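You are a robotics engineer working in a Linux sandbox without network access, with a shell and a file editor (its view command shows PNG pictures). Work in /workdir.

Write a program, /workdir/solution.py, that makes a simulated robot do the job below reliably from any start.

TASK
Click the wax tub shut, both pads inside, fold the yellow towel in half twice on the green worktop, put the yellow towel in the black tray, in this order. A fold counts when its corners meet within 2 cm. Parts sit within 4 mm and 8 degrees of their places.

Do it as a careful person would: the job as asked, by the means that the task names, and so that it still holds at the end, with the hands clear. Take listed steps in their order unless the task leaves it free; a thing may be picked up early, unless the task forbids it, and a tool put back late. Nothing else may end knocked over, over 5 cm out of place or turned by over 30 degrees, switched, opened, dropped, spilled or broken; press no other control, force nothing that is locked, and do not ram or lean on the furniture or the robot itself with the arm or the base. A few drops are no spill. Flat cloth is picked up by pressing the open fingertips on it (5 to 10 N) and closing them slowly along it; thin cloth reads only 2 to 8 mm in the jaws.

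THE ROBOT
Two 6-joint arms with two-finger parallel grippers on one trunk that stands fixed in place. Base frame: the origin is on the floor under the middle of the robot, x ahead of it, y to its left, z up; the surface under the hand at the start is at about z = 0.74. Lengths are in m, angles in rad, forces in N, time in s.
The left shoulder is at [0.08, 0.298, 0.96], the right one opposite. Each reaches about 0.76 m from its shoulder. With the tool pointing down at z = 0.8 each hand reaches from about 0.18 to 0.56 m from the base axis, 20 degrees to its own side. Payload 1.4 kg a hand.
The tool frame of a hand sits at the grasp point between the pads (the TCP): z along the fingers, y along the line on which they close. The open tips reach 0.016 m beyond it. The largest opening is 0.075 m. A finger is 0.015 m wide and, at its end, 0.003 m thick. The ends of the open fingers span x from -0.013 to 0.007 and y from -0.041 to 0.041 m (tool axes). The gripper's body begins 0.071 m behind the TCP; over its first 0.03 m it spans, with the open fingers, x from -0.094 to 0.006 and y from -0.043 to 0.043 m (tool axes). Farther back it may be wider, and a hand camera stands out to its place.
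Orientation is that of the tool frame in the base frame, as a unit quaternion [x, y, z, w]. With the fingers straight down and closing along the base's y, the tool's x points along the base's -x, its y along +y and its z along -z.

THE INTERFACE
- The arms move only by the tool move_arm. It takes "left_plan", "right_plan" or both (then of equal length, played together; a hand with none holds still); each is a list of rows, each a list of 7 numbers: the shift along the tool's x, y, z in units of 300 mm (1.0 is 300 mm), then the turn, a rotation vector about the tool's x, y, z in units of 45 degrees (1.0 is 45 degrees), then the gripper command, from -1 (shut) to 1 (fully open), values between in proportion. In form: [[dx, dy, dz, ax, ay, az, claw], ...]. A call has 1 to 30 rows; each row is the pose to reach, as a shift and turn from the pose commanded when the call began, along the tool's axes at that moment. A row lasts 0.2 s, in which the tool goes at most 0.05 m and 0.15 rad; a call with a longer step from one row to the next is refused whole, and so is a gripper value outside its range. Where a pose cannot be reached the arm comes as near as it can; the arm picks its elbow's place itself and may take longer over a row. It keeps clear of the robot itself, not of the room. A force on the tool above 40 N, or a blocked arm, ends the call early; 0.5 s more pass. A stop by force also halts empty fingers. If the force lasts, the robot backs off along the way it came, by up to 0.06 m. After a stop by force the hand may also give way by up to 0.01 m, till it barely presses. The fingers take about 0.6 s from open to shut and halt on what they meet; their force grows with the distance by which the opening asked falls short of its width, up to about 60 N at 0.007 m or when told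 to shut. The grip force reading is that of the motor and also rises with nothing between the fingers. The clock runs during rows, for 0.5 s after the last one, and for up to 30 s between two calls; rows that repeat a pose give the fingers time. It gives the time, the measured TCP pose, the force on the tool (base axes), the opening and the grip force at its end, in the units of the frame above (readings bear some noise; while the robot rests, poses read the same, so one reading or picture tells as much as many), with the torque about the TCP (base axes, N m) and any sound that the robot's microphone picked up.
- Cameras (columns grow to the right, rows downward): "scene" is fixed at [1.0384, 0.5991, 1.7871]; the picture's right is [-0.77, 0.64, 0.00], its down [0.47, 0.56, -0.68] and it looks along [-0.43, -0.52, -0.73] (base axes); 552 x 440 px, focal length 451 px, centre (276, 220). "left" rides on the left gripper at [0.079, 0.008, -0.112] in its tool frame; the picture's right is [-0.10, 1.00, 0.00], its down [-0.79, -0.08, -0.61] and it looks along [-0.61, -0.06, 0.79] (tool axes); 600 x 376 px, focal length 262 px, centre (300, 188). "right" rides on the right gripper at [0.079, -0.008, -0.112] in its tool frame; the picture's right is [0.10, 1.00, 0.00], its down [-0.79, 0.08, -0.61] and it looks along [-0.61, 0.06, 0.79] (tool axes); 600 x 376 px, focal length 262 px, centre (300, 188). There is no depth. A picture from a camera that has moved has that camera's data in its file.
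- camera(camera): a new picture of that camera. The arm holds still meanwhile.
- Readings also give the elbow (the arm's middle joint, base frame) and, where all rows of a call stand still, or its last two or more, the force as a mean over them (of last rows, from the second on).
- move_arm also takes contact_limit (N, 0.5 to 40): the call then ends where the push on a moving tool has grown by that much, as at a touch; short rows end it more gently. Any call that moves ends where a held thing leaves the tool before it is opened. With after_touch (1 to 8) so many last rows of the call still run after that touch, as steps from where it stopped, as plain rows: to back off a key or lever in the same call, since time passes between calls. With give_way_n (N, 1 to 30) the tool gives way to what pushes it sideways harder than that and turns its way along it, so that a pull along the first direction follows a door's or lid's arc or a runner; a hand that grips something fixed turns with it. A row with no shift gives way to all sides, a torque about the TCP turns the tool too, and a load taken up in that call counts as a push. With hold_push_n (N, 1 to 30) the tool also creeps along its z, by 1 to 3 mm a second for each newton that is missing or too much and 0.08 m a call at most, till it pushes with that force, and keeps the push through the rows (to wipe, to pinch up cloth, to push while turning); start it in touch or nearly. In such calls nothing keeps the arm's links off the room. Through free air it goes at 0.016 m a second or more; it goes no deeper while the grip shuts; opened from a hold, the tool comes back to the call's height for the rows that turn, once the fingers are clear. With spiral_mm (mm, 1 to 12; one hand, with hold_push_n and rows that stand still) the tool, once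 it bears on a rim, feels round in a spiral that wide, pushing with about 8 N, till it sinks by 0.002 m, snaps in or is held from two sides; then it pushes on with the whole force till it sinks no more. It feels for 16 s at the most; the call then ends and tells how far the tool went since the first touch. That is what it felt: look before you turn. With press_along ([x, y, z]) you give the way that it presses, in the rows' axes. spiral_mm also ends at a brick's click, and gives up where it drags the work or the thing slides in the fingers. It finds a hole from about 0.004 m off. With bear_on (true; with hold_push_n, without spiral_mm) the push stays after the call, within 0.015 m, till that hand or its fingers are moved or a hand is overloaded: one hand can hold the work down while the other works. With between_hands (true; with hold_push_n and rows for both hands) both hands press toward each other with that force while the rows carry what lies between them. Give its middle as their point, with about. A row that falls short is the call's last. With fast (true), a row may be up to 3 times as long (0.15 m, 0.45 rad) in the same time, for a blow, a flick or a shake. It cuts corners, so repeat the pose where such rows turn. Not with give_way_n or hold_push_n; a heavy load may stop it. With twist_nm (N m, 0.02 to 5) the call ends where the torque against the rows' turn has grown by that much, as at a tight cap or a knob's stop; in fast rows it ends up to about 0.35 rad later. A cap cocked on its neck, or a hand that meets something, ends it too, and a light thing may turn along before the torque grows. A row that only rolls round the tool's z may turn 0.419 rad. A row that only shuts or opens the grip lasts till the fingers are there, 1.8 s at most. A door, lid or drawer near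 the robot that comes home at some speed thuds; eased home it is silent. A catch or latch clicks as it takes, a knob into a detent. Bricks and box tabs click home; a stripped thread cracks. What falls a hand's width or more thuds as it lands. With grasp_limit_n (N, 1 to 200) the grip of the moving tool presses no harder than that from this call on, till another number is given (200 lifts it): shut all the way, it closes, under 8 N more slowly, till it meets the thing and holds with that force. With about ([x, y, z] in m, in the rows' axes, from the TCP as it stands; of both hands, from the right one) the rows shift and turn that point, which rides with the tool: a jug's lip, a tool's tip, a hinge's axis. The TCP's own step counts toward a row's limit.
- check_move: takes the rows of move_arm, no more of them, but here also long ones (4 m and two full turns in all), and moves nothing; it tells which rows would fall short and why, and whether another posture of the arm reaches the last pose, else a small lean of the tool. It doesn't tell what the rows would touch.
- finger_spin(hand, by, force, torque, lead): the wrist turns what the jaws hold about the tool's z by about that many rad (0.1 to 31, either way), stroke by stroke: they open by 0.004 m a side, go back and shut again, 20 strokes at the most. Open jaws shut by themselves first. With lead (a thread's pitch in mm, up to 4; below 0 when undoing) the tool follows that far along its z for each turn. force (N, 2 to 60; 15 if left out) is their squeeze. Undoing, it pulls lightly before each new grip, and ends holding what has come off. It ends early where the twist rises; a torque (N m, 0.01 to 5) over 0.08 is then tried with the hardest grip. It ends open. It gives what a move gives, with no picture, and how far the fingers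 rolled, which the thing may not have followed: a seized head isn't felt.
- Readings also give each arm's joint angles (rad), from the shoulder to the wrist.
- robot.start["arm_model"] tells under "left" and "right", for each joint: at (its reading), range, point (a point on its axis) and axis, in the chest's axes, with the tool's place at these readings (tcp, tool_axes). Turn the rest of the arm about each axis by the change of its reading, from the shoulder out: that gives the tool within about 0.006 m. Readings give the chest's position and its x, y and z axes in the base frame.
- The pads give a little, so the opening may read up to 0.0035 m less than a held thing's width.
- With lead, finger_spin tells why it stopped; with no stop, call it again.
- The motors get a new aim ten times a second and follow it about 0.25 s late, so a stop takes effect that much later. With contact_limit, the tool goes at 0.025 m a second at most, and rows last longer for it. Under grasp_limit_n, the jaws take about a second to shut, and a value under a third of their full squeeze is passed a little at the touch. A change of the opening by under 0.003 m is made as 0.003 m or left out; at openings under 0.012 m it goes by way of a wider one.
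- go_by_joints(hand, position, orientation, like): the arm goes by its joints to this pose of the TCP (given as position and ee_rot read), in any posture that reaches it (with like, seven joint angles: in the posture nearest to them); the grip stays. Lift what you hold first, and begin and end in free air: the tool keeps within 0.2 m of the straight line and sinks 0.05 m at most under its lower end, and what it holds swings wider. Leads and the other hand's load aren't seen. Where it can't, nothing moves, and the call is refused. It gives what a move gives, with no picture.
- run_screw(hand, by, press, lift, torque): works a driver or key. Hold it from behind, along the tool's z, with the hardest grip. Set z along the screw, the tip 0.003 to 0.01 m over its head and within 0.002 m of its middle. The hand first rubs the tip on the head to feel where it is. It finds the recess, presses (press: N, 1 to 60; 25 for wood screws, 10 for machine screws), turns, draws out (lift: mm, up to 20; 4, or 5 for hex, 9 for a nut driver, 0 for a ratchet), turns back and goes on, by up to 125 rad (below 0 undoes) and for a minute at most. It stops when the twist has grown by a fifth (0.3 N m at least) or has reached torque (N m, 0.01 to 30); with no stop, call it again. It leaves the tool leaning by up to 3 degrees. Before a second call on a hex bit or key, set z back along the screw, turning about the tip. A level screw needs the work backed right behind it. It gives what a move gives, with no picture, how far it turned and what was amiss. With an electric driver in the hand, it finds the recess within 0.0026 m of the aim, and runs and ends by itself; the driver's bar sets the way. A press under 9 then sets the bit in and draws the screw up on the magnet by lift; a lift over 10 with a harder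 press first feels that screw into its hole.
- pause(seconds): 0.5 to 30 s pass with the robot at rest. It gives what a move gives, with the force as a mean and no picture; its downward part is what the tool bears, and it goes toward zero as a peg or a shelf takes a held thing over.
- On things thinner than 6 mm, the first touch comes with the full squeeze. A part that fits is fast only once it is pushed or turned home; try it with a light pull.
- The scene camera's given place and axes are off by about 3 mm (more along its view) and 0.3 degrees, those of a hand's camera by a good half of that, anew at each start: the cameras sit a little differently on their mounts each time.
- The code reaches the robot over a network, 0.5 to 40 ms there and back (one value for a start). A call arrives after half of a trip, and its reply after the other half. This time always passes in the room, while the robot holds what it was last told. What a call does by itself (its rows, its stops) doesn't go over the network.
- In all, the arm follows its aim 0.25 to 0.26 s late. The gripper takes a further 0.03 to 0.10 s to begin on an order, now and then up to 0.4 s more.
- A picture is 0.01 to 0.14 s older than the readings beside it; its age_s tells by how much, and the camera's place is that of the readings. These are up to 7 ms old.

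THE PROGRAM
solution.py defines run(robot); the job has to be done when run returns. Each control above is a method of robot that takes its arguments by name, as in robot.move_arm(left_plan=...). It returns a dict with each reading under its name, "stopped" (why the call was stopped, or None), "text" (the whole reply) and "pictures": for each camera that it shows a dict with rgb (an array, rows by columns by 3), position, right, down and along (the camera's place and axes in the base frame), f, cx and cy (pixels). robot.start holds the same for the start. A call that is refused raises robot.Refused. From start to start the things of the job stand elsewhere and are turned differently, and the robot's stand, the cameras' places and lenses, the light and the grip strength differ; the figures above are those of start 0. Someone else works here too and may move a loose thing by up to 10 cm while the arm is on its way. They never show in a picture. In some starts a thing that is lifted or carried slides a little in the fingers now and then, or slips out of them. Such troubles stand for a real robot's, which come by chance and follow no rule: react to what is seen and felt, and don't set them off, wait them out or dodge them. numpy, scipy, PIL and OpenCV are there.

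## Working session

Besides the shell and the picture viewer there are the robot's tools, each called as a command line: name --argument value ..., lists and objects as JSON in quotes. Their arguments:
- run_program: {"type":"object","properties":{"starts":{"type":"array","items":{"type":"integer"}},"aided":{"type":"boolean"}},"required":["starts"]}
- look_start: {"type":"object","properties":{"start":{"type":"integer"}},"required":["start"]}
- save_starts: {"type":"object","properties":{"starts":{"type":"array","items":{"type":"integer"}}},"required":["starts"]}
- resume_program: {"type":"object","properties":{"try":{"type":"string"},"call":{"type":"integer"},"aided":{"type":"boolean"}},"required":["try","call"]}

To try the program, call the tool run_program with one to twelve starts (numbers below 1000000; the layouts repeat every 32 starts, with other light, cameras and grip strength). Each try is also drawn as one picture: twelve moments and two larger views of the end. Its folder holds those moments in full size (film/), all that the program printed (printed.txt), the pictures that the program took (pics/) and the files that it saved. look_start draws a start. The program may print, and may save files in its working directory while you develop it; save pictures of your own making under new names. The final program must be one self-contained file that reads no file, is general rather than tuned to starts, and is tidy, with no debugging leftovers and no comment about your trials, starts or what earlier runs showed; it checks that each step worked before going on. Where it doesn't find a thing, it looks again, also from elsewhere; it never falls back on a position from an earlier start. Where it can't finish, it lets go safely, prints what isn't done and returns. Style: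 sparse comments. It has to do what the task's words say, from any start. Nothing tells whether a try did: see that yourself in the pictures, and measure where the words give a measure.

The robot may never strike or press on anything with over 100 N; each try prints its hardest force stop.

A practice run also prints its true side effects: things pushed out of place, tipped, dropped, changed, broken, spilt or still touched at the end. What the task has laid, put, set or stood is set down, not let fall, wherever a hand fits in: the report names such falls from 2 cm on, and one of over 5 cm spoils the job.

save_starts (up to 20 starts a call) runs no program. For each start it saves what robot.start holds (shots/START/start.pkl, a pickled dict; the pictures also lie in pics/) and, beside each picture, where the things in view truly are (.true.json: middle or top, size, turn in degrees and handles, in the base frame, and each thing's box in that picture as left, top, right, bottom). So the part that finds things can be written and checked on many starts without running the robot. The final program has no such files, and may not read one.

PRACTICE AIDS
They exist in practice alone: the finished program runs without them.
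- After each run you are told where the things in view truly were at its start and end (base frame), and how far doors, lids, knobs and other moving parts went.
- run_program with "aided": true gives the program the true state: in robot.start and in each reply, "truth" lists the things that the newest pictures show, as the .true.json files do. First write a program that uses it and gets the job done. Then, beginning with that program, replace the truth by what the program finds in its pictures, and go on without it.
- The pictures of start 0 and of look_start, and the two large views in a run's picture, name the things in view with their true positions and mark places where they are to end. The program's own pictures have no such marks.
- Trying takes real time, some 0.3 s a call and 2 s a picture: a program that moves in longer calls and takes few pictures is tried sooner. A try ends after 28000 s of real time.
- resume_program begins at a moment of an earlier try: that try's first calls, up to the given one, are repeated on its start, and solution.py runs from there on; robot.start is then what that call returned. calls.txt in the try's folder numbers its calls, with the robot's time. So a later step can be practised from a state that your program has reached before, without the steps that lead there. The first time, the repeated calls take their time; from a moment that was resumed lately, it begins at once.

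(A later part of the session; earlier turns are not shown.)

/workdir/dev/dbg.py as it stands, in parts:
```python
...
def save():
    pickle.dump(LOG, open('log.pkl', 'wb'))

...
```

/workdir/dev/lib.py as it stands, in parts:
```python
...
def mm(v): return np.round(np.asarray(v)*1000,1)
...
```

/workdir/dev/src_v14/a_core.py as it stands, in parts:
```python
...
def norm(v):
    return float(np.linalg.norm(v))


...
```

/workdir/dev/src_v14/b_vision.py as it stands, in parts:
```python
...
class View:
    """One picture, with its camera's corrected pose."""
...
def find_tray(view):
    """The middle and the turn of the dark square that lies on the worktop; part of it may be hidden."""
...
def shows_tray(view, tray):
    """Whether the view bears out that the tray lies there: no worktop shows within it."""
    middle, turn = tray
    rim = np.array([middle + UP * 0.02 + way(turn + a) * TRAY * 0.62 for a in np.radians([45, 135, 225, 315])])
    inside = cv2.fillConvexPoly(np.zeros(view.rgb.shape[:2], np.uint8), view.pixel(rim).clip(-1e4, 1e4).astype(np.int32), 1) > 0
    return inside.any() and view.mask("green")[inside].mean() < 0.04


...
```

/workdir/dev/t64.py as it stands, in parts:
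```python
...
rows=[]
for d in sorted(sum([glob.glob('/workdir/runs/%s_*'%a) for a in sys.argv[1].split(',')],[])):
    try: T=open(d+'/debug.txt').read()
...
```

run_program --starts '[1168,1169,1170,1171,1172,1173,1174,1175,1176,1177,1178,1179]'

```text
start 1168: the program ran to its end; ended at 314 s after 295 calls; force stops 0; side effects: none; picture: runs/176_start1168/film.png
truly, at the start (base frame, m): wax tub middle [0.318, 0.327, 0.772], turned 90.0 degrees; wax pad middle [0.619, 0.377, 0.748], turned 49.0 degrees; wax pad middle [0.52, 0.328, 0.748], turned 89.0 degrees; tub lid middle [0.348, 0.503, 0.747], turned -145.0 degrees; yellow towel middle [0.446, 0.048, 0.744], its own corners [[0.258, 0.206, 0.744], [0.278, -0.137, 0.743], [0.635, -0.119, 0.745], [0.611, 0.236, 0.744]], 97% lying open; green worktop top [0.552, 0.0, 0.74], turned -90.0 degrees; black tray top [0.41, -0.35, 0.744], turned -90.0 degrees; black tray middle [0.41, -0.35, 0.76], turned -90.0 degrees
truly, at the end (base frame, m): wax tub middle [0.317, 0.328, 0.772], turned 89.0 degrees; tub lid middle [0.317, 0.328, 0.799], turned -175.0 degrees; yellow towel middle [0.408, -0.354, 0.756], its own corners [[0.484, -0.262, 0.752], [0.487, -0.256, 0.756], [0.492, -0.272, 0.764], [0.487, -0.262, 0.747]], 26% lying open; green worktop top [0.552, 0.0, 0.74], turned -90.0 degrees; black tray top [0.41, -0.35, 0.744], turned -90.0 degrees; black tray middle [0.41, -0.35, 0.76], turned -90.0 degrees

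start 1169: the program ran to its end; ended at 419 s after 366 calls; force stops 0; side effects: none; picture: runs/176_start1169/film.png
truly, at the start (base frame, m): wax tub middle [0.53, 0.262, 0.772], turned 104.0 degrees; wax pad middle [0.428, 0.327, 0.748], turned 67.0 degrees; wax pad middle [0.315, 0.404, 0.748], turned 23.0 degrees; tub lid middle [0.322, 0.304, 0.747], turned -85.0 degrees; yellow towel middle [0.539, 0.043, 0.744], its own corners [[0.351, 0.201, 0.744], [0.371, -0.142, 0.743], [0.728, -0.124, 0.745], [0.704, 0.231, 0.744]], 98% lying open; green worktop top [0.602, 0.0, 0.74], turned -90.0 degrees; black tray top [0.46, -0.35, 0.744], turned -90.0 degrees; black tray middle [0.46, -0.35, 0.76], turned -90.0 degrees
truly, at the end (base frame, m): wax tub middle [0.537, 0.259, 0.772], turned 105.0 degrees; tub lid middle [0.537, 0.259, 0.799], turned 10.0 degrees; yellow towel middle [0.459, -0.359, 0.756], its own corners [[0.535, -0.269, 0.752], [0.536, -0.258, 0.757], [0.54, -0.271, 0.764], [0.535, -0.269, 0.747]], 27% lying open; green worktop top [0.602, 0.0, 0.74], turned -90.0 degrees; black tray top [0.46, -0.35, 0.744], turned -90.0 degrees; black tray middle [0.46, -0.35, 0.76], turned -90.0 degrees

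start 1170: the program ran to its end; ended at 272 s after 263 calls; force stops 0; side effects: none; picture: runs/176_start1170/film.png
truly, at the start (base frame, m): wax tub middle [0.49, 0.23, 0.772], turned 114.0 degrees; wax pad middle [0.279, 0.173, 0.748], turned 61.0 degrees; wax pad middle [0.478, 0.42, 0.748], turned 56.0 degrees; tub lid middle [0.282, 0.287, 0.747], turned -72.0 degrees; yellow towel middle [0.465, -0.098, 0.744], its own corners [[0.271, 0.052, 0.744], [0.305, -0.29, 0.743], [0.661, -0.257, 0.745], [0.622, 0.097, 0.744]], 98% lying open; green worktop top [0.552, -0.1, 0.74], turned -90.0 degrees; black tray top [0.41, -0.45, 0.744], turned -90.0 degrees
truly, at the end (base frame, m): wax tub middle [0.489, 0.231, 0.772], turned 114.0 degrees; tub lid middle [0.489, 0.231, 0.799], turned -38.0 degrees; yellow towel middle [0.416, -0.461, 0.756], its own corners [[0.496, -0.374, 0.752], [0.494, -0.363, 0.751], [0.498, -0.377, 0.765], [0.494, -0.37, 0.747]], 26% lying open; green worktop top [0.552, -0.1, 0.74], turned -90.0 degrees; black tray top [0.41, -0.45, 0.744], turned -90.0 degrees; black tray middle [0.41, -0.45, 0.76], turned -90.0 degrees

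start 1171: the program ran to its end; ended at 323 s after 273 calls; force stops 0; side effects: none; picture: runs/176_start1171/film.png
truly, at the start (base frame, m): wax tub middle [0.488, 0.405, 0.772], turned 141.0 degrees; wax pad middle [0.659, 0.24, 0.748], turned 0.0 degrees; wax pad middle [0.575, 0.167, 0.748], turned 83.0 degrees; tub lid middle [0.394, 0.114, 0.747], turned 21.0 degrees; yellow towel middle [0.594, -0.083, 0.744], its own corners [[0.394, 0.059, 0.744], [0.442, -0.28, 0.743], [0.796, -0.234, 0.745], [0.744, 0.118, 0.744]], 98% lying open; green worktop top [0.652, -0.1, 0.74], turned -90.0 degrees; black tray top [0.51, -0.45, 0.744], turned -90.0 degrees
truly, at the end (base frame, m): wax tub middle [0.488, 0.406, 0.772], turned 142.0 degrees; tub lid middle [0.488, 0.406, 0.799], turned 4.0 degrees; yellow towel middle [0.514, -0.454, 0.756], its own corners [[0.589, -0.36, 0.752], [0.581, -0.347, 0.755], [0.588, -0.364, 0.763], [0.587, -0.359, 0.747]], 26% lying open; green worktop top [0.652, -0.1, 0.74], turned -90.0 degrees; black tray top [0.51, -0.45, 0.744], turned -90.0 degrees; black tray middle [0.51, -0.45, 0.76], turned -90.0 degrees

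start 1172: the program ran to its end; ended at 347 s after 304 calls; force stops 0; side effects: none; picture: runs/176_start1172/film.png
truly, at the start (base frame, m): wax tub middle [0.353, 0.288, 0.772], turned -43.0 degrees; wax pad middle [0.306, 0.179, 0.748], turned -144.0 degrees; wax pad middle [0.528, 0.341, 0.748], turned 2.0 degrees; tub lid middle [0.339, 0.379, 0.747], turned -93.0 degrees; yellow towel middle [0.458, -0.028, 0.744], its own corners [[0.264, 0.123, 0.744], [0.298, -0.219, 0.743], [0.653, -0.187, 0.745], [0.616, 0.166, 0.744]], 97% lying open; green worktop top [0.552, -0.05, 0.74], turned -90.0 degrees; black tray top [0.41, -0.4, 0.744], turned -90.0 degrees; black tray middle [0.41, -0.4, 0.76], turned -90.0 degrees
truly, at the end (base frame, m): wax tub middle [0.353, 0.288, 0.772], turned -43.0 degrees; tub lid middle [0.353, 0.288, 0.799], turned -112.0 degrees; yellow towel middle [0.412, -0.408, 0.756], its own corners [[0.484, -0.313, 0.752], [0.488, -0.307, 0.754], [0.492, -0.319, 0.766], [0.486, -0.315, 0.747]], 27% lying open; green worktop top [0.552, -0.05, 0.74], turned -90.0 degrees; black tray top [0.41, -0.4, 0.744], turned -90.0 degrees; black tray middle [0.41, -0.4, 0.76], turned -90.0 degrees

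start 1173: the program ran to its end; ended at 324 s after 319 calls; force stops 0; side effects: none; picture: runs/176_start1173/film.png
truly, at the start (base frame, m): wax tub middle [0.29, 0.226, 0.772], turned -106.0 degrees; wax pad middle [0.328, 0.371, 0.748], turned -167.0 degrees; wax pad middle [0.63, 0.326, 0.748], turned -173.0 degrees; tub lid middle [0.398, 0.267, 0.747], turned -28.0 degrees; yellow towel middle [0.456, -0.043, 0.744], its own corners [[0.255, 0.098, 0.744], [0.305, -0.241, 0.743], [0.659, -0.193, 0.745], [0.605, 0.159, 0.744]], 98% lying open; green worktop top [0.552, -0.05, 0.74], turned -90.0 degrees; black tray top [0.41, -0.4, 0.744], turned -90.0 degrees; black tray middle [0.41, -0.4, 0.76], turned -90.0 degrees
truly, at the end (base frame, m): wax tub middle [0.292, 0.225, 0.772], turned -107.0 degrees; tub lid middle [0.292, 0.225, 0.799], turned -41.0 degrees; yellow towel middle [0.418, -0.4, 0.756], its own corners [[0.492, -0.302, 0.753], [0.491, -0.301, 0.758], [0.497, -0.317, 0.767], [0.491, -0.301, 0.747]], 26% lying open; green worktop top [0.552, -0.05, 0.74], turned -90.0 degrees; black tray top [0.41, -0.4, 0.744], turned -90.0 degrees; black tray middle [0.41, -0.4, 0.76], turned -90.0 degrees

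start 1174: the program ran to its end; ended at 264 s after 257 calls; force stops 0; side effects: none; picture: runs/176_start1174/film.png
truly, at the start (base frame, m): wax tub middle [0.308, 0.513, 0.772], turned -179.0 degrees; wax pad middle [0.348, 0.246, 0.748], turned 36.0 degrees; wax pad middle [0.491, 0.424, 0.748], turned 131.0 degrees; tub lid middle [0.335, 0.374, 0.747], turned -47.0 degrees; yellow towel middle [0.431, 0.003, 0.744], its own corners [[0.233, 0.148, 0.744], [0.276, -0.192, 0.743], [0.631, -0.151, 0.745], [0.584, 0.202, 0.744]], 98% lying open; green worktop top [0.502, 0.0, 0.74], turned -90.0 degrees; black tray top [0.36, -0.35, 0.744], turned -90.0 degrees; black tray middle [0.36, -0.35, 0.76], turned -90.0 degrees; red tray middle [0.26, 0.91, 0.753], turned -90.0 degrees
truly, at the end (base frame, m): wax tub middle [0.308, 0.513, 0.772], turned -179.0 degrees; tub lid middle [0.308, 0.513, 0.799], turned -20.0 degrees; yellow towel middle [0.37, -0.383, 0.759], its own corners [[0.479, -0.349, 0.753], [0.484, -0.336, 0.771], [0.483, -0.349, 0.771], [0.48, -0.34, 0.748]], 25% lying open; green worktop top [0.502, 0.0, 0.74], turned -90.0 degrees; black tray top [0.36, -0.35, 0.744], turned -90.0 degrees; black tray middle [0.36, -0.35, 0.76], turned -90.0 degrees
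Not done: laying the towel in the tray (the towel doesn't lie inside the tray).

start 1175: the program ran to its end; ended at 269 s after 261 calls; force stops 0; side effects: none; picture: runs/176_start1175/film.png
truly, at the start (base frame, m): wax tub middle [0.305, 0.269, 0.772], turned 70.0 degrees; wax pad middle [0.513, 0.287, 0.748], turned 16.0 degrees; wax pad middle [0.473, 0.436, 0.748], turned 115.0 degrees; tub lid middle [0.309, 0.426, 0.747], turned -157.0 degrees; yellow towel middle [0.521, 0.004, 0.744], its own corners [[0.313, 0.134, 0.744], [0.381, -0.202, 0.743], [0.731, -0.135, 0.745], [0.659, 0.213, 0.744]], 98% lying open; green worktop top [0.552, 0.0, 0.74], turned -90.0 degrees; black tray top [0.41, -0.35, 0.744], turned -90.0 degrees; black tray middle [0.41, -0.35, 0.76], turned -90.0 degrees
truly, at the end (base frame, m): wax tub middle [0.304, 0.269, 0.772], turned 70.0 degrees; tub lid middle [0.304, 0.269, 0.799], turned 168.0 degrees; yellow towel middle [0.415, -0.359, 0.756], its own corners [[0.494, -0.272, 0.752], [0.488, -0.255, 0.751], [0.493, -0.268, 0.762], [0.489, -0.269, 0.747]], 26% lying open; green worktop top [0.552, 0.0, 0.74], turned -90.0 degrees; black tray top [0.41, -0.35, 0.744], turned -90.0 degrees; black tray middle [0.41, -0.35, 0.76], turned -90.0 degrees

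start 1176: the program ran to its end; ended at 267 s after 251 calls; force stops 0; side effects: none; picture: runs/176_start1176/film.png
truly, at the start (base frame, m): wax tub middle [0.499, 0.211, 0.772], turned -107.0 degrees; wax pad middle [0.4, 0.306, 0.748], turned -57.0 degrees; wax pad middle [0.279, 0.285, 0.748], turned 52.0 degrees; tub lid middle [0.35, 0.464, 0.747], turned 10.0 degrees; yellow towel middle [0.448, -0.032, 0.744], its own corners [[0.251, 0.113, 0.744], [0.293, -0.227, 0.743], [0.647, -0.186, 0.745], [0.601, 0.167, 0.744]], 98% lying open; green worktop top [0.552, -0.05, 0.74], turned -90.0 degrees; black tray top [0.41, -0.4, 0.744], turned -90.0 degrees; black tray middle [0.41, -0.4, 0.76], turned -90.0 degrees
truly, at the end (base frame, m): wax tub middle [0.499, 0.211, 0.772], turned -107.0 degrees; tub lid middle [0.499, 0.211, 0.799], turned 8.0 degrees; yellow towel middle [0.409, -0.402, 0.756], its own corners [[0.484, -0.307, 0.753], [0.483, -0.302, 0.758], [0.487, -0.314, 0.765], [0.484, -0.307, 0.747]], 26% lying open; green worktop top [0.552, -0.05, 0.74], turned -90.0 degrees; black tray top [0.41, -0.4, 0.744], turned -90.0 degrees; black tray middle [0.41, -0.4, 0.76], turned -90.0 degrees

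start 1177: the program ran to its end; ended at 269 s after 265 calls; force stops 0; side effects: none; picture: runs/176_start1177/film.png
truly, at the start (base frame, m): wax tub middle [0.28, 0.436, 0.772], turned 178.0 degrees; wax pad middle [0.26, 0.353, 0.748], turned -156.0 degrees; wax pad middle [0.464, 0.279, 0.748], turned 74.0 degrees; tub lid middle [0.328, 0.258, 0.747], turned -83.0 degrees; yellow towel middle [0.516, -0.026, 0.744], its own corners [[0.319, 0.12, 0.744], [0.36, -0.22, 0.743], [0.715, -0.181, 0.745], [0.67, 0.172, 0.744]], 97% lying open; green worktop top [0.552, -0.05, 0.74], turned -90.0 degrees; black tray top [0.41, -0.4, 0.744], turned -90.0 degrees
truly, at the end (base frame, m): wax tub middle [0.279, 0.435, 0.772], turned 178.0 degrees; tub lid middle [0.279, 0.435, 0.799], turned -43.0 degrees; yellow towel middle [0.407, -0.41, 0.756], its own corners [[0.481, -0.319, 0.753], [0.483, -0.308, 0.755], [0.486, -0.321, 0.764], [0.48, -0.319, 0.747]], 26% lying open; green worktop top [0.552, -0.05, 0.74], turned -90.0 degrees; black tray top [0.41, -0.4, 0.744], turned -90.0 degrees; black tray middle [0.41, -0.4, 0.76], turned -90.0 degrees

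start 1178: the program ran to its end; ended at 275 s after 232 calls; force stops 0; side effects: none; picture: runs/176_start1178/film.png
truly, at the start (base frame, m): wax tub middle [0.566, 0.531, 0.772], turned 18.0 degrees; wax pad middle [0.428, 0.481, 0.748], turned -167.0 degrees; wax pad middle [0.462, 0.326, 0.748], turned 41.0 degrees; tub lid middle [0.33, 0.576, 0.747], turned -132.0 degrees; yellow towel middle [0.452, 0.058, 0.744], its own corners [[0.254, 0.202, 0.744], [0.298, -0.138, 0.743], [0.652, -0.095, 0.745], [0.604, 0.258, 0.744]], 98% lying open; green worktop top [0.552, 0.05, 0.74], turned -90.0 degrees; black tray top [0.41, -0.3, 0.744], turned -90.0 degrees; black tray middle [0.41, -0.3, 0.76], turned -90.0 degrees
truly, at the end (base frame, m): wax tub middle [0.563, 0.531, 0.772], turned 18.0 degrees; tub lid middle [0.563, 0.531, 0.799], turned -153.0 degrees; yellow towel middle [0.409, -0.312, 0.756], its own corners [[0.487, -0.225, 0.752], [0.49, -0.214, 0.751], [0.491, -0.223, 0.763], [0.484, -0.224, 0.747]], 26% lying open; green worktop top [0.552, 0.05, 0.74], turned -90.0 degrees; black tray top [0.41, -0.3, 0.744], turned -90.0 degrees; black tray middle [0.41, -0.3, 0.76], turned -90.0 degrees

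start 1179: the program ran to its end; ended at 421 s after 380 calls; force stops 0; side effects: none; picture: runs/176_start1179/film.png
truly, at the start (base frame, m): wax tub middle [0.435, 0.223, 0.772], turned -26.0 degrees; wax pad middle [0.321, 0.062, 0.748], turned -19.0 degrees; wax pad middle [0.578, 0.117, 0.748], turned -74.0 degrees; tub lid middle [0.398, 0.321, 0.747], turned 70.0 degrees; yellow towel middle [0.509, -0.138, 0.744], its own corners [[0.297, -0.015, 0.744], [0.376, -0.349, 0.743], [0.724, -0.269, 0.745], [0.639, 0.076, 0.744]], 98% lying open; green worktop top [0.552, -0.15, 0.74], turned -90.0 degrees; black tray top [0.41, -0.5, 0.744], turned -90.0 degrees; red tray middle [0.31, 0.76, 0.753], turned -90.0 degrees
truly, at the end (base frame, m): wax tub middle [0.439, 0.222, 0.772], turned -25.0 degrees; tub lid middle [0.439, 0.222, 0.799], turned 38.0 degrees; yellow towel middle [0.41, -0.503, 0.756], its own corners [[0.485, -0.408, 0.751], [0.484, -0.403, 0.756], [0.49, -0.416, 0.764], [0.489, -0.412, 0.747]], 26% lying open; green worktop top [0.552, -0.15, 0.74], turned -90.0 degrees; black tray top [0.41, -0.5, 0.744], turned -90.0 degrees; black tray middle [0.41, -0.5, 0.76], turned -90.0 degrees
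```

View /workdir/runs/176_start1174/film.png

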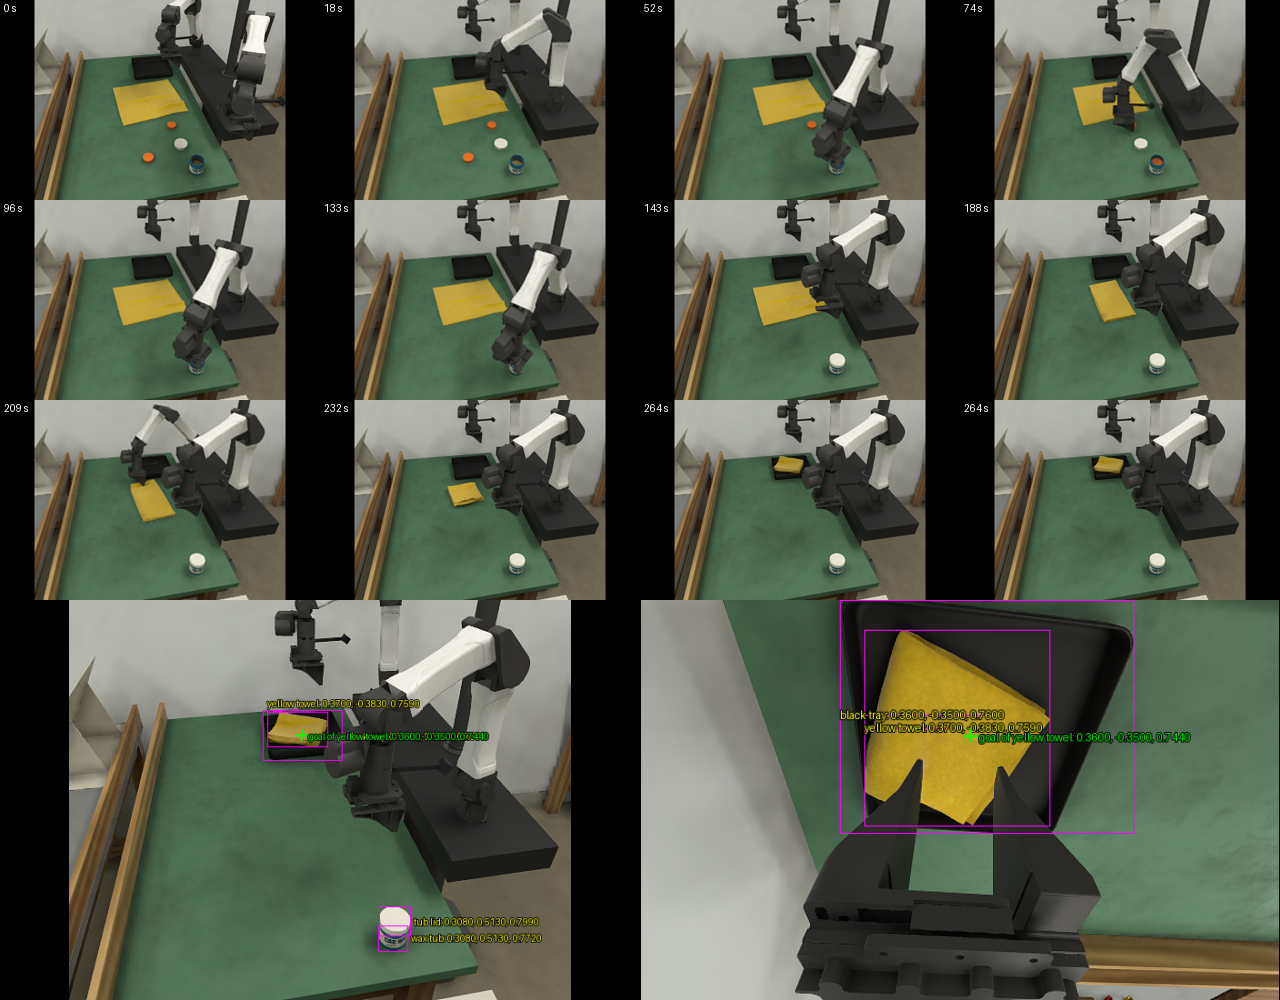

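```bash
cd /workdir && tail -45 runs/176_start1174/calls.txt; ls runs/176_start1174/pics | tail -40
```

```text
213 200.9 s move_arm
214 209.0 s move_arm
215 209.9 s move_arm
216 211.2 s move_arm
217 214.3 s move_arm
218 214.3 s camera
219 214.4 s camera
220 217.1 s move_arm
221 218.3 s pause
222 218.3 s camera
223 220.4 s move_arm
224 221.3 s move_arm
225 222.4 s move_arm
226 223.5 s move_arm
227 224.7 s pause
228 224.7 s camera
229 226.1 s move_arm
230 228.4 s move_arm
231 231.6 s move_arm
232 231.6 s camera
233 231.6 s camera
234 234.6 s move_arm
235 235.8 s pause
236 235.8 s camera
237 237.0 s move_arm
238 238.2 s pause
239 238.2 s camera
240 239.3 s move_arm
241 240.4 s move_arm
242 242.5 s move_arm
243 243.4 s move_arm
244 247.6 s move_arm
245 248.5 s move_arm
246 249.8 s move_arm
247 251.3 s move_arm
248 251.4 s camera
249 256.4 s move_arm
250 256.4 s camera
251 258.8 s move_arm
252 258.8 s camera
253 260.5 s move_arm
254 262.7 s move_arm
255 264.0 s move_arm
256 264.0 s camera
257 264.0 s camera
220_left.json
220_left.png
221_right.json
221_right.png
227_scene.json
227_scene.png
228_scene.json
228_scene.png
229_scene.json
229_scene.png
232_right.json
232_right.png
235_right.json
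235_right.png
247_scene.json
247_scene.png
248_scene.json
248_scene.png
251_right.json
251_right.png
257_right.json
257_right.png
262_scene.json
262_scene.png
263_scene.json
263_scene.png
266_right.json
266_right.png
269_right.json
269_right.png
279_scene.json
279_scene.png
281_scene.json
281_scene.png
283_scene.json
283_scene.png
287_scene.json
287_scene.png
288_scene.json
288_scene.png
```

```bash
cd /workdir && python3 - <<'E'
from PIL import Image
import sys
d='runs/176_start1174/pics/'
names=['262_scene','263_scene','279_scene','281_scene','283_scene','287_scene']
W=Image.new('RGB',(1500,1000+376))
for i,n in enumerate(names):
    im=Image.open(d+n+'.png').crop((170,60,370,260)).resize((500,500),Image.LANCZOS); W.paste(im,(i%3*500,i//3*500))
for i,n in enumerate(['266_right','269_right']):
    W.paste(Image.open(d+n+'.png'),(i*600,1000))
W.save('/tmp/a.png')
E
grep -n "def find_tray" -A 48 src/b_vision.py; grep -n "def towel_extent" -A 16 src/b_vision.py; grep -n "def beside" -A 8 src/*.py; grep -n "^TRAY\|^STACK" src/*.py
```

```text
359:def find_tray(view):
360-    """The middle and the turn of the dark square that lies on the worktop; part of it may be hidden."""
361-    mask = cv2.morphologyEx(view.mask("dark"), cv2.MORPH_OPEN, np.ones((3, 3), np.uint8))
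362-    if view.arm:
363-        # The hand's own fingers are as dark.
364-        height, width = mask.shape
365-        cv2.fillConvexPoly(mask, np.int32([[0, 1], [0.3, 0.35], [0.7, 0.35], [1, 1]] * np.array([width, height])), 0)
366-    places, out = view.outline(mask, lambda tone: tone[..., 2] < -0.5, TABLE)
367-    # On the sides that face away from the camera the outline is the rim's.
368-    sight = view.p - places
369-    places = places + sight * (TRAY_RIM / sight[:, 2] * ((sight * out).sum(1) < 0))[:, None]
370-    near = np.flatnonzero((places[:, 0] > 0.1) & (places[:, 0] < 0.85) & (places[:, 1] > -0.85) & (places[:, 1] < 0.1))
371-    near, options = near[::1 + len(near) // 500], []
372-    for turn in np.radians(np.arange(-44, 45)):
373-        axes = np.array([way(turn), way(turn + np.pi / 2)])
374-        spots, faces = places[near] @ axes.T, out[near] @ axes.T
375-        guesses = np.where(np.abs(faces) > 0.85, spots - np.sign(faces) * TRAY / 2, np.inf)
376-        for middle in product(*(peaks(column[np.isfinite(column)], 0.006) for column in guesses.T)):
377-            fits = np.exp(-((guesses - middle) / 0.006) ** 2) * (np.abs(spots - middle)[:, ::-1] < TRAY / 2)
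378-            if min(np.ptp(spots[fits[:, k] > 0.5, 1 - k]) if fits[:, k].max() > 0.5 else 0 for k in (0, 1)) > 0.08:
379-                options.append((fits.sum(0).prod(), at(middle @ axes, TABLE), turn))
380-    trays = [(middle, turn) for _, middle, turn in sorted(options, key=lambda option: -option[0])[:20] if middle[0] > 0.25]
381-    return next((tray for tray in trays if shows_tray(view, tray)), None)
382-
383-
384-def shows_tray(view, tray):
385-    """Whether the view bears out that the tray lies there: no worktop shows within it."""
386-    middle, turn = tray
387-    rim = np.array([middle + UP * 0.02 + way(turn + a) * TRAY * 0.62 for a in np.radians([45, 135, 225, 315])])
388-    inside = cv2.fillConvexPoly(np.zeros(view.rgb.shape[:2], np.uint8), view.pixel(rim).clip(-1e4, 1e4).astype(np.int32), 1) > 0
389-    return inside.any() and view.mask("green")[inside].mean() < 0.04
390-
391-
392-def beside(tray, p):
393-    """How far a place lies to the left of the tray."""
394-    middle, turn = tray
395-    return (p - middle) @ way(turn + np.pi / 2) - TRAY / 2
396-
397-
398-def towel_extent(view, tray):
399-    """How far the towel reaches from the tray's middle: its least and greatest place, ahead and to the left."""
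400-    middle, turn = tray
401-    v, u = np.nonzero(view.towel_mask())
402-    places = (view.place(np.c_[u, v], TABLE + 0.025) - middle) @ np.array([way(turn), way(turn + np.pi / 2)]).T
403-    places = places[np.abs(places).max(1) < TRAY + 0.05]
404-    return np.percentile(places, [1, 99], axis=0) if len(places) > 300 else np.full((2, 2), np.inf)
398:def towel_extent(view, tray):
399-    """How far the towel reaches from the tray's middle: its least and greatest place, ahead and to the left."""
400-    middle, turn = tray
401-    v, u = np.nonzero(view.towel_mask())
402-    places = (view.place(np.c_[u, v], TABLE + 0.025) - middle) @ np.array([way(turn), way(turn + np.pi / 2)]).T
403-    places = places[np.abs(places).max(1) < TRAY + 0.05]
404-    return np.percentile(places, [1, 99], axis=0) if len(places) > 300 else np.full((2, 2), np.inf)
src/b_vision.py:392:def beside(tray, p):
src/b_vision.py-393-    """How far a place lies to the left of the tray."""
src/b_vision.py-394-    middle, turn = tray
src/b_vision.py-395-    return (p - middle) @ way(turn + np.pi / 2) - TRAY / 2
src/b_vision.py-396-
src/b_vision.py-397-
src/b_vision.py-398-def towel_extent(view, tray):
src/b_vision.py-399-    """How far the towel reaches from the tray's middle: its least and greatest place, ahead and to the left."""
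src/b_vision.py-400-    middle, turn = tray
src/a_core.py:22:TRAY, TRAY_RIM = 0.26, 0.04
src/a_core.py:28:STACK_GRIPS = [(0.028, 0.068, 0.22), (0.028, 0.068, 0.26), (0.016, 0.068, 0.22), (0.04, 0.064, 0.24)]
```

View /tmp/a.png

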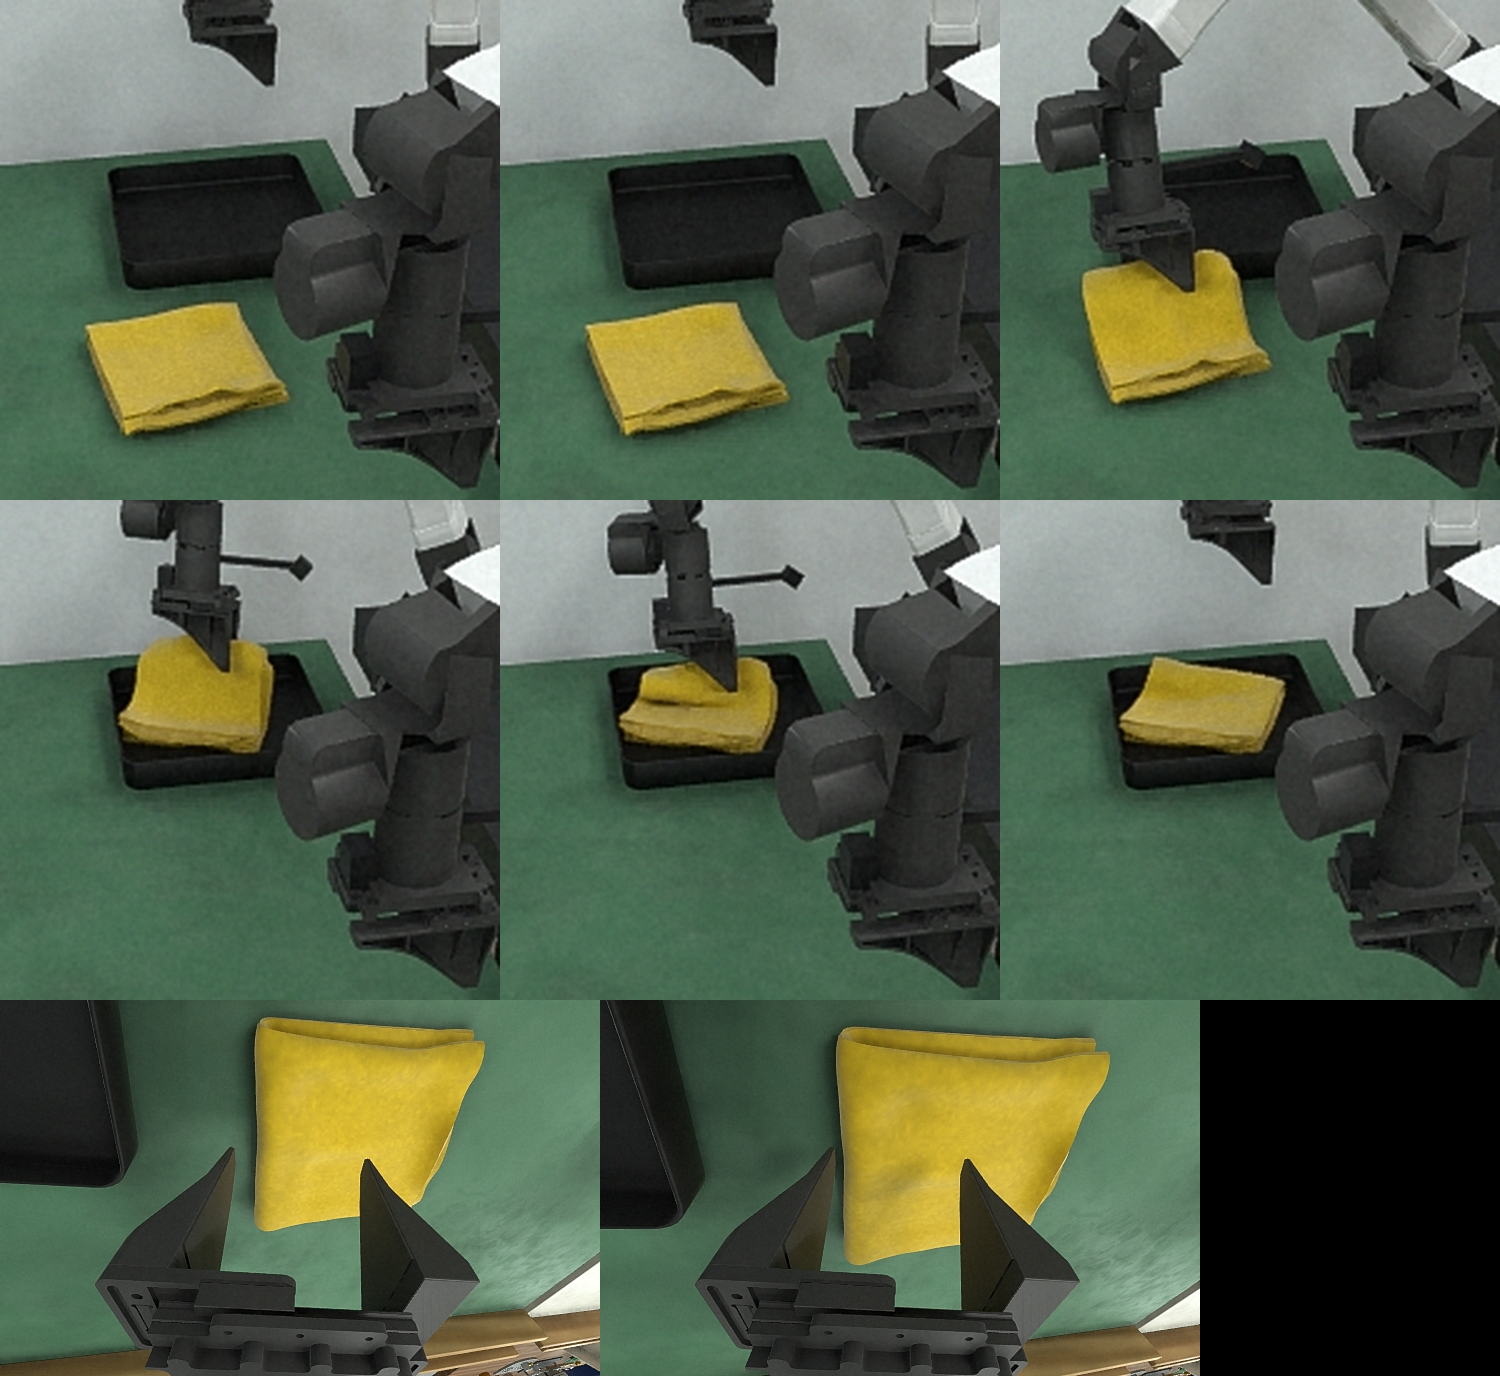

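```bash
cd /workdir && cat dev/lib.py | head -60; sed -n 1,110p src/b_vision.py; grep -n "def seek" -A 32 src/a_core.py src/e_survey.py
```

```text
import pickle,sys,json,time,types,glob
exec(open('/workdir/src/a_core.py').read()); exec(open('/workdir/src/b_vision.py').read())
np.set_printoptions(precision=1,suppress=True,linewidth=220)
KN={'wax tub':'tub','wax pad':'pad','tub lid':'lid'}
def mm(v): return np.round(np.asarray(v)*1000,1)
def views(run,name=None):
    run=sorted(glob.glob(f'/workdir/runs/{run}*'))[0]
    L=pickle.load(open(run+'/log.pkl','rb')); V=[]
    for l in L:
        if l[0]=='pic' and name in (None,l[1]):
            v=View(l[2]); v.p,v.R,v.hand,v.truth,v.clock,v.name=l[3]['p'],l[3]['R'],l[3]['hand'],l[4],l[5],l[1]; V.append(v)
    return V
def feet(v,kind): return [np.r_[t['centre'][:2],t['foot_top_z'][0]] for t in v.truth if KN.get(t['name'])==kind]
def overlay(v,centre,half,scale,sets):
    c=np.array(centre).astype(int); im=cv2.getRectSubPix(v.rgb.astype(np.uint8),(2*half+1,2*half+1),(float(c[0]),float(c[1])))
    im=cv2.resize(im,None,fx=scale,fy=scale,interpolation=cv2.INTER_CUBIC)
    for pts,col in sets:
        for u in pts: cv2.circle(im,tuple((((u-c+half)+.5)*scale-.5).round().astype(int).tolist()),1,col,-1)
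    return im
def sheet(ims,cols,name='/workdir/dev/v.png'):
    ims=ims+[ims[0]*0]*(-len(ims)%cols)
    cv2.imwrite(name,np.vstack([np.hstack(ims[i:i+cols]) for i in range(0,len(ims),cols)])[...,::-1])
def rings(v,kind,foot,frame=np.eye(3)):
    ring=np.array([way(a) for a in np.linspace(0,2*np.pi,60)])
    return v.pixel(foot+np.vstack([ring*r+UP*z for r,lo,hi in SHAPES[kind] for z in (lo,hi)])@frame.T)

def chroma(rgb):
    f = np.log(np.maximum(rgb, 0) + 8.0)
    return np.stack([f[..., 0] - f[..., 1], f[..., 2] - f[..., 1], f[..., 1]], -1)


def is_colour(kind, tone):
    """tone: log red/green, log blue/green and log brightness, each less that of the worktop."""
    r, b, light = tone[..., 0], tone[..., 1], tone[..., 2]
    if kind == "green":
        return (np.abs(r) < 0.16) & (np.abs(b) < 0.14)
    if kind == "pad":
        return (r > 0.64) & (b < 0.05)
    if kind == "towel":
        return (r > 0.22) & (r < 0.64) & (b < -0.15) & (light > -0.7)
    if kind == "lid":
        return (r > 0.14) & (r < 0.5) & (b > 0.02) & (b < 0.35) & (light > -0.65)
    if kind == "white":
        return is_colour("lid", tone) & (light > 0.15)
    if kind == "tub":
        return (b - r > 0.42) & (b > 0.15)
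    return (r > 0.1) & (r < 0.6) & (b > 0.03) & (light < -0.65)


class View:
    """One picture, with its camera's corrected pose."""

    def __init__(self, picture, arm=None, scene_fix=np.zeros(6)):
        self.rgb = picture["rgb"].astype(np.float32)
        self.f, self.centre = picture["f"], np.array([picture["cx"], picture["cy"]]) - 0.5
        self.arm = arm
        p = np.array(picture["position"], float)
        R = Rotation.from_matrix(np.c_[picture["right"], picture["down"], picture["along"]]).as_matrix()
        if arm:
            hand_p, hand_R, _ = arm.chain(arm.motor)
            self.q, p, R = arm.q, hand_R.T @ (p - hand_p) - TIP, hand_R.T @ R
        self.mount = (p, R)
        self.aim(scene_fix)
        tone = chroma(cv2.GaussianBlur(self.rgb, (0, 0), 0.8))
        greenish = tone[(tone[..., 0] < -0.08) & (tone[..., 1] < -0.05) & (tone[..., 2] > 3.9)]
        self.green = np.median(greenish, 0) if len(greenish) > 300 else np.array([-0.3, -0.2, 4.8])
        self.tone = tone - self.green

    def aim(self, scene_fix):
        p, R = self.mount
        if self.arm:
            hand_p, hand_R, _ = self.arm.fk(self.q)
            self.p, self.R = hand_p + hand_R @ p, hand_R @ R
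        else:
            self.p, self.R = p + scene_fix[:3], rot(scene_fix[3:]) @ R

    def pixel(self, points):
        d = (np.asarray(points) - self.p) @ self.R
        return self.centre + self.f * d[..., :2] / np.maximum(d[..., 2:], 1e-3)

    def ray(self, pixels):
        d = (np.asarray(pixels, float) - self.centre) / self.f
        return np.concatenate([d, np.ones_like(d[..., :1])], -1) @ self.R.T

    def place(self, pixels, z):
        d = self.ray(pixels)
        return self.p + d * (z - self.p[2]) / np.minimum(d[..., 2:], -1e-3)

    def mask(self, kind):
        return is_colour(kind, self.tone).astype(np.uint8)

    def bare(self, shape):
        """The share of a shape in the picture that shows only worktop or towel."""
        tone = self.tone[shape > 0]
        return np.mean(is_colour("green", tone) | is_colour("towel", tone)) if len(tone) > 30 else 0.0

    def towel_mask(self, least=200):
        """Yellow patches within the arms' range; wood is redder and darker."""
        mask = cv2.morphologyEx(self.mask("towel"), cv2.MORPH_OPEN, np.ones((3, 3), np.uint8))
        count, labels, stats, middles = cv2.connectedComponentsWithStats(mask)
        keep = np.zeros(count, np.uint8)
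        for i in range(1, count):
            if stats[i, cv2.CC_STAT_AREA] > least:
                x, y, _ = self.place(middles[i], TABLE)
                r, b, light = np.median(self.tone[labels == i], 0)
                keep[i] = 0.1 < x < 0.8 and abs(y) < 0.65 and b < -0.27 and light > -0.25 and r < 0.58
        return keep[labels]

    def edges(self, pixels, normals, reach, accept):
        """The strongest colour step along each normal whose two sides pass accept(inner, outer)."""
        t = np.arange(-reach - 3, reach + 3.01, 0.5)
        side = np.c_[-normals[:, 1], normals[:, 0]]
        profile = 0
        for k in (-1, 0, 1):
            uv = (pixels[:, None] + t[None, :, None] * normals[:, None] + k * side[:, None]).astype(np.float32)
            profile = profile + cv2.remap(self.rgb, uv[..., 0], uv[..., 1], cv2.INTER_LINEAR,
                                          borderMode=cv2.BORDER_REPLICATE) / 3
        m = np.arange(6, len(t) - 6)
        inner = (profile[:, m - 3] + profile[:, m - 4] + profile[:, m - 5]) / 3
        outer = (profile[:, m + 3] + profile[:, m + 4] + profile[:, m + 5]) / 3
        size = np.linalg.norm(outer - inner, axis=2) + 1e-6
        change = (outer - inner) / size[..., None]
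        strength = ((profile[:, m + 1] - profile[:, m - 1]) * change).sum(2)
        strength *= accept(chroma(inner) - self.green, chroma(outer) - self.green)
        i, k = np.arange(len(pixels)), strength.argmax(1)
        around = profile[i[:, None], m[k][:, None] + np.arange(-4, 5)] - inner[i, k][:, None]
        share = np.clip((around * change[i, k][:, None]).sum(2) / size[i, k][:, None], 0, 1)
        found = pixels + (t[m[k]] + 0.5 * (4.5 - share.sum(1)))[:, None] * normals
        inside = np.all((found > 3) & (found < np.array(self.rgb.shape[1::-1]) - 4), axis=1)
        return found, (strength[i, k] > 2) & inside

    def border(self, mask, accept, reach=2):
        """Sub-pixel points on a mask's outline, and their outward normals."""
        lines = [c[:, 0] for c in cv2.findContours(mask, cv2.RETR_EXTERNAL, cv2.CHAIN_APPROX_NONE)[0]]
        if not lines:
src/a_core.py:337:    def seek(self, finder, name):
src/a_core.py-338-        """What finder makes of the scene camera's view or, failing that, of the hands' views from above."""
src/a_core.py-339-        for arm, y in ((None, 0), (None, 0), (self.right, -0.35), (self.right, -0.1), (self.left, 0.1)):
src/a_core.py-340-            self.park(self.arms)
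src/a_core.py-341-            if arm:
src/a_core.py-342-                self.move({arm: [(np.array([0.28, y, 0.98]), facing(0))]}, step=0.04)
src/a_core.py-343-            found = finder(self.look(arm))
src/a_core.py-344-            if found is not None:
src/a_core.py-345-                return found
src/a_core.py-346-        raise Trouble(f"the {name} can't be found")
```

```bash
cd /workdir && cat runs/176_start1174/pics/279_scene.json; cat > dev/t65.py <<'E'
exec(open('/workdir/dev/lib.py').read())
from PIL import Image
def load(path):
    j=json.load(open(path[:-4]+'.json')); j['rgb']=np.array(Image.open(path).convert('RGB'))
    return j
if __name__=='__main__':
    for f in sorted(glob.glob(sys.argv[1]+'/pics/*_scene.png'))[-8:]:
        v=View(load(f)); t=find_tray(v)
        print(f[-14:],t and (mm(t[0]),round(np.degrees(t[1]))))
E
python3 dev/t65.py runs/176_start1174
```

```text
{"position": [0.5504, 1.037, 1.51], "right": [-0.9831, 0.1829, 0.0], "down": [0.11, 0.5913, -0.7989], "along": [-0.1461, -0.7854, -0.6014], "f": 491.7, "cx": 276.0, "cy": 220.0, "age_s": 0.11}/248_scene.png None
/262_scene.png (array([ 355.3, -337.3,  740. ]), 0)
/263_scene.png (array([ 355.4, -337.1,  740. ]), 0)
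/279_scene.png (array([ 356.2, -377.8,  740. ]), -29)
/281_scene.png (array([ 358.1, -337.8,  740. ]), 1)
/283_scene.png (array([ 357.7, -337.8,  740. ]), 1)
/287_scene.png (array([ 357.6, -337.6,  740. ]), 1)
/288_scene.png (array([ 357.2, -337.1,  740. ]), 0)
```

```bash
cd /workdir && cat > dev/t66.py <<'E'
exec(open('/workdir/dev/t65.py').read().split("if __name__")[0])
from multiprocessing import Pool
def one(d):
    fs=sorted(glob.glob(d+'/pics/*_scene.png'))[-9:]
    V=[View(load(f)) for f in fs]; T=[find_tray(v) for v in V]
    ref=T[-1] or T[-2]
    out=[]
    for f,v,t in zip(fs,V,T):
        bad=t is None or norm(t[0]-ref[0])>0.012 or abs(t[1]-ref[1])>0.06
        if bad or not shows_tray(v,ref): out.append((fs.index(f)-9,t and (mm(t[0]-ref[0])[:2].tolist(),round(np.degrees(t[1]))),bool(shows_tray(v,ref))))
    return d[-13:],out
if __name__=='__main__':
    D=sorted(sum([glob.glob('/workdir/runs/%s_*'%a) for a in sys.argv[1].split(',')],[]))
    for n,o in Pool(4).imap(one,D):
        if o: print(n,o)
E
nproc; time python3 dev/t66.py 168,169,170,171,176; grep -n "def slide" -A 22 src/a_core.py; grep -n "def park" -A 16 src/a_core.py; cat src/g_final.py
```

```text
2
170_start1147 [(-8, ([-4.8, 5.0], 7), True)]
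171_start1159 [(-9, ([-2.1, -1.0], 7), True)]
171_start1160 [(-9, ([-8.0, 10.4], 0), True), (-8, ([-8.2, 10.3], 0), True), (-5, ([-8.3, 10.5], 0), True)]
176_start1174 [(-9, None, True), (-8, None, True), (-5, ([-1.0, -40.7], -29), True)]
322:    def slide(self, arm, p, R, shift, opening):
323-        """Presses the fingertips on a thing and slides it along the worktop."""
324-        self.move({arm: [(p + shift / 2 + UP * 0.07, R), (p + UP * 0.03, R)]}, opening=opening)
325-        self.move({arm: [(p - UP * 0.012, R), (p + shift - UP * 0.012, R)]}, step=0.006)
326-        show(self, 'slid', [arm])
327-        self.move({arm: [(arm.p + UP * 0.07, R)]})
328-
329-    def look(self, arm=None):
330-        if arm and not self.rested:
331-            # A hand comes to rest later than its readings do.
332-            self.take(self.robot.pause(seconds=0.7))
333-            self.rested = True
334-        name = arm.name if arm else "scene"
335-        return View(self.robot.camera(camera=name)["pictures"][name], arm, self.scene_fix)
336-
337-    def seek(self, finder, name):
338-        """What finder makes of the scene camera's view or, failing that, of the hands' views from above."""
339-        for arm, y in ((None, 0), (None, 0), (self.right, -0.35), (self.right, -0.1), (self.left, 0.1)):
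340-            self.park(self.arms)
341-            if arm:
342-                self.move({arm: [(np.array([0.28, y, 0.98]), facing(0))]}, step=0.04)
343-            found = finder(self.look(arm))
344-            if found is not None:
311:    def park(self, arms, opening=None):
312-        """Takes the hands up and aside, out of the scene camera's way."""
313-        paths = {}
314-        for arm in arms:
315-            above = at(arm.p, max(arm.p[2], TABLE + 0.12))
316-            aside = np.array([0.29, arm.side * 0.38, 0.93])
317-            if norm(arm.p - aside) > 0.03:
318-                paths[arm] = [(above, arm.leaning(above, arm.R, arm.bearing(above))), (aside, facing(0))]
319-        if paths:
320-            self.move(paths, step=0.04, opening=opening)
321-
322-    def slide(self, arm, p, R, shift, opening):
323-        """Presses the fingertips on a thing and slides it along the worktop."""
324-        self.move({arm: [(p + shift / 2 + UP * 0.07, R), (p + UP * 0.03, R)]}, opening=opening)
325-        self.move({arm: [(p - UP * 0.012, R), (p + shift - UP * 0.012, R)]}, step=0.006)
326-        show(self, 'slid', [arm])
327-        self.move({arm: [(arm.p + UP * 0.07, R)]})


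def run(robot):
    rig = Rig(robot)
    tub = Tub(rig)
    towel = Towel(rig, tub)
    steps = [("shutting the tub on both pads", lambda: tub.close(survey(rig))),
             ("the first fold", lambda: towel.do(towel.first_fold)),
             ("the second fold", lambda: towel.do(towel.second_fold)),
             ("laying the towel in the tray", lambda: towel.do(towel.stow))]
    try:
        while steps:
            steps[0][1]()
            steps.pop(0)
    except (Trouble, Again, robot.Refused) as trouble:
        print(f"Not done: {', '.join(name for name, _ in steps)} ({trouble}).")
        for release in (tub.set_down if tub.carried else towel.let_go, lambda: rig.park(rig.arms, OPEN)):
            with suppress(Trouble, Again, robot.Refused):
                release()
real	0m20.161s
user	0m37.803s
sys	0m1.491s
```

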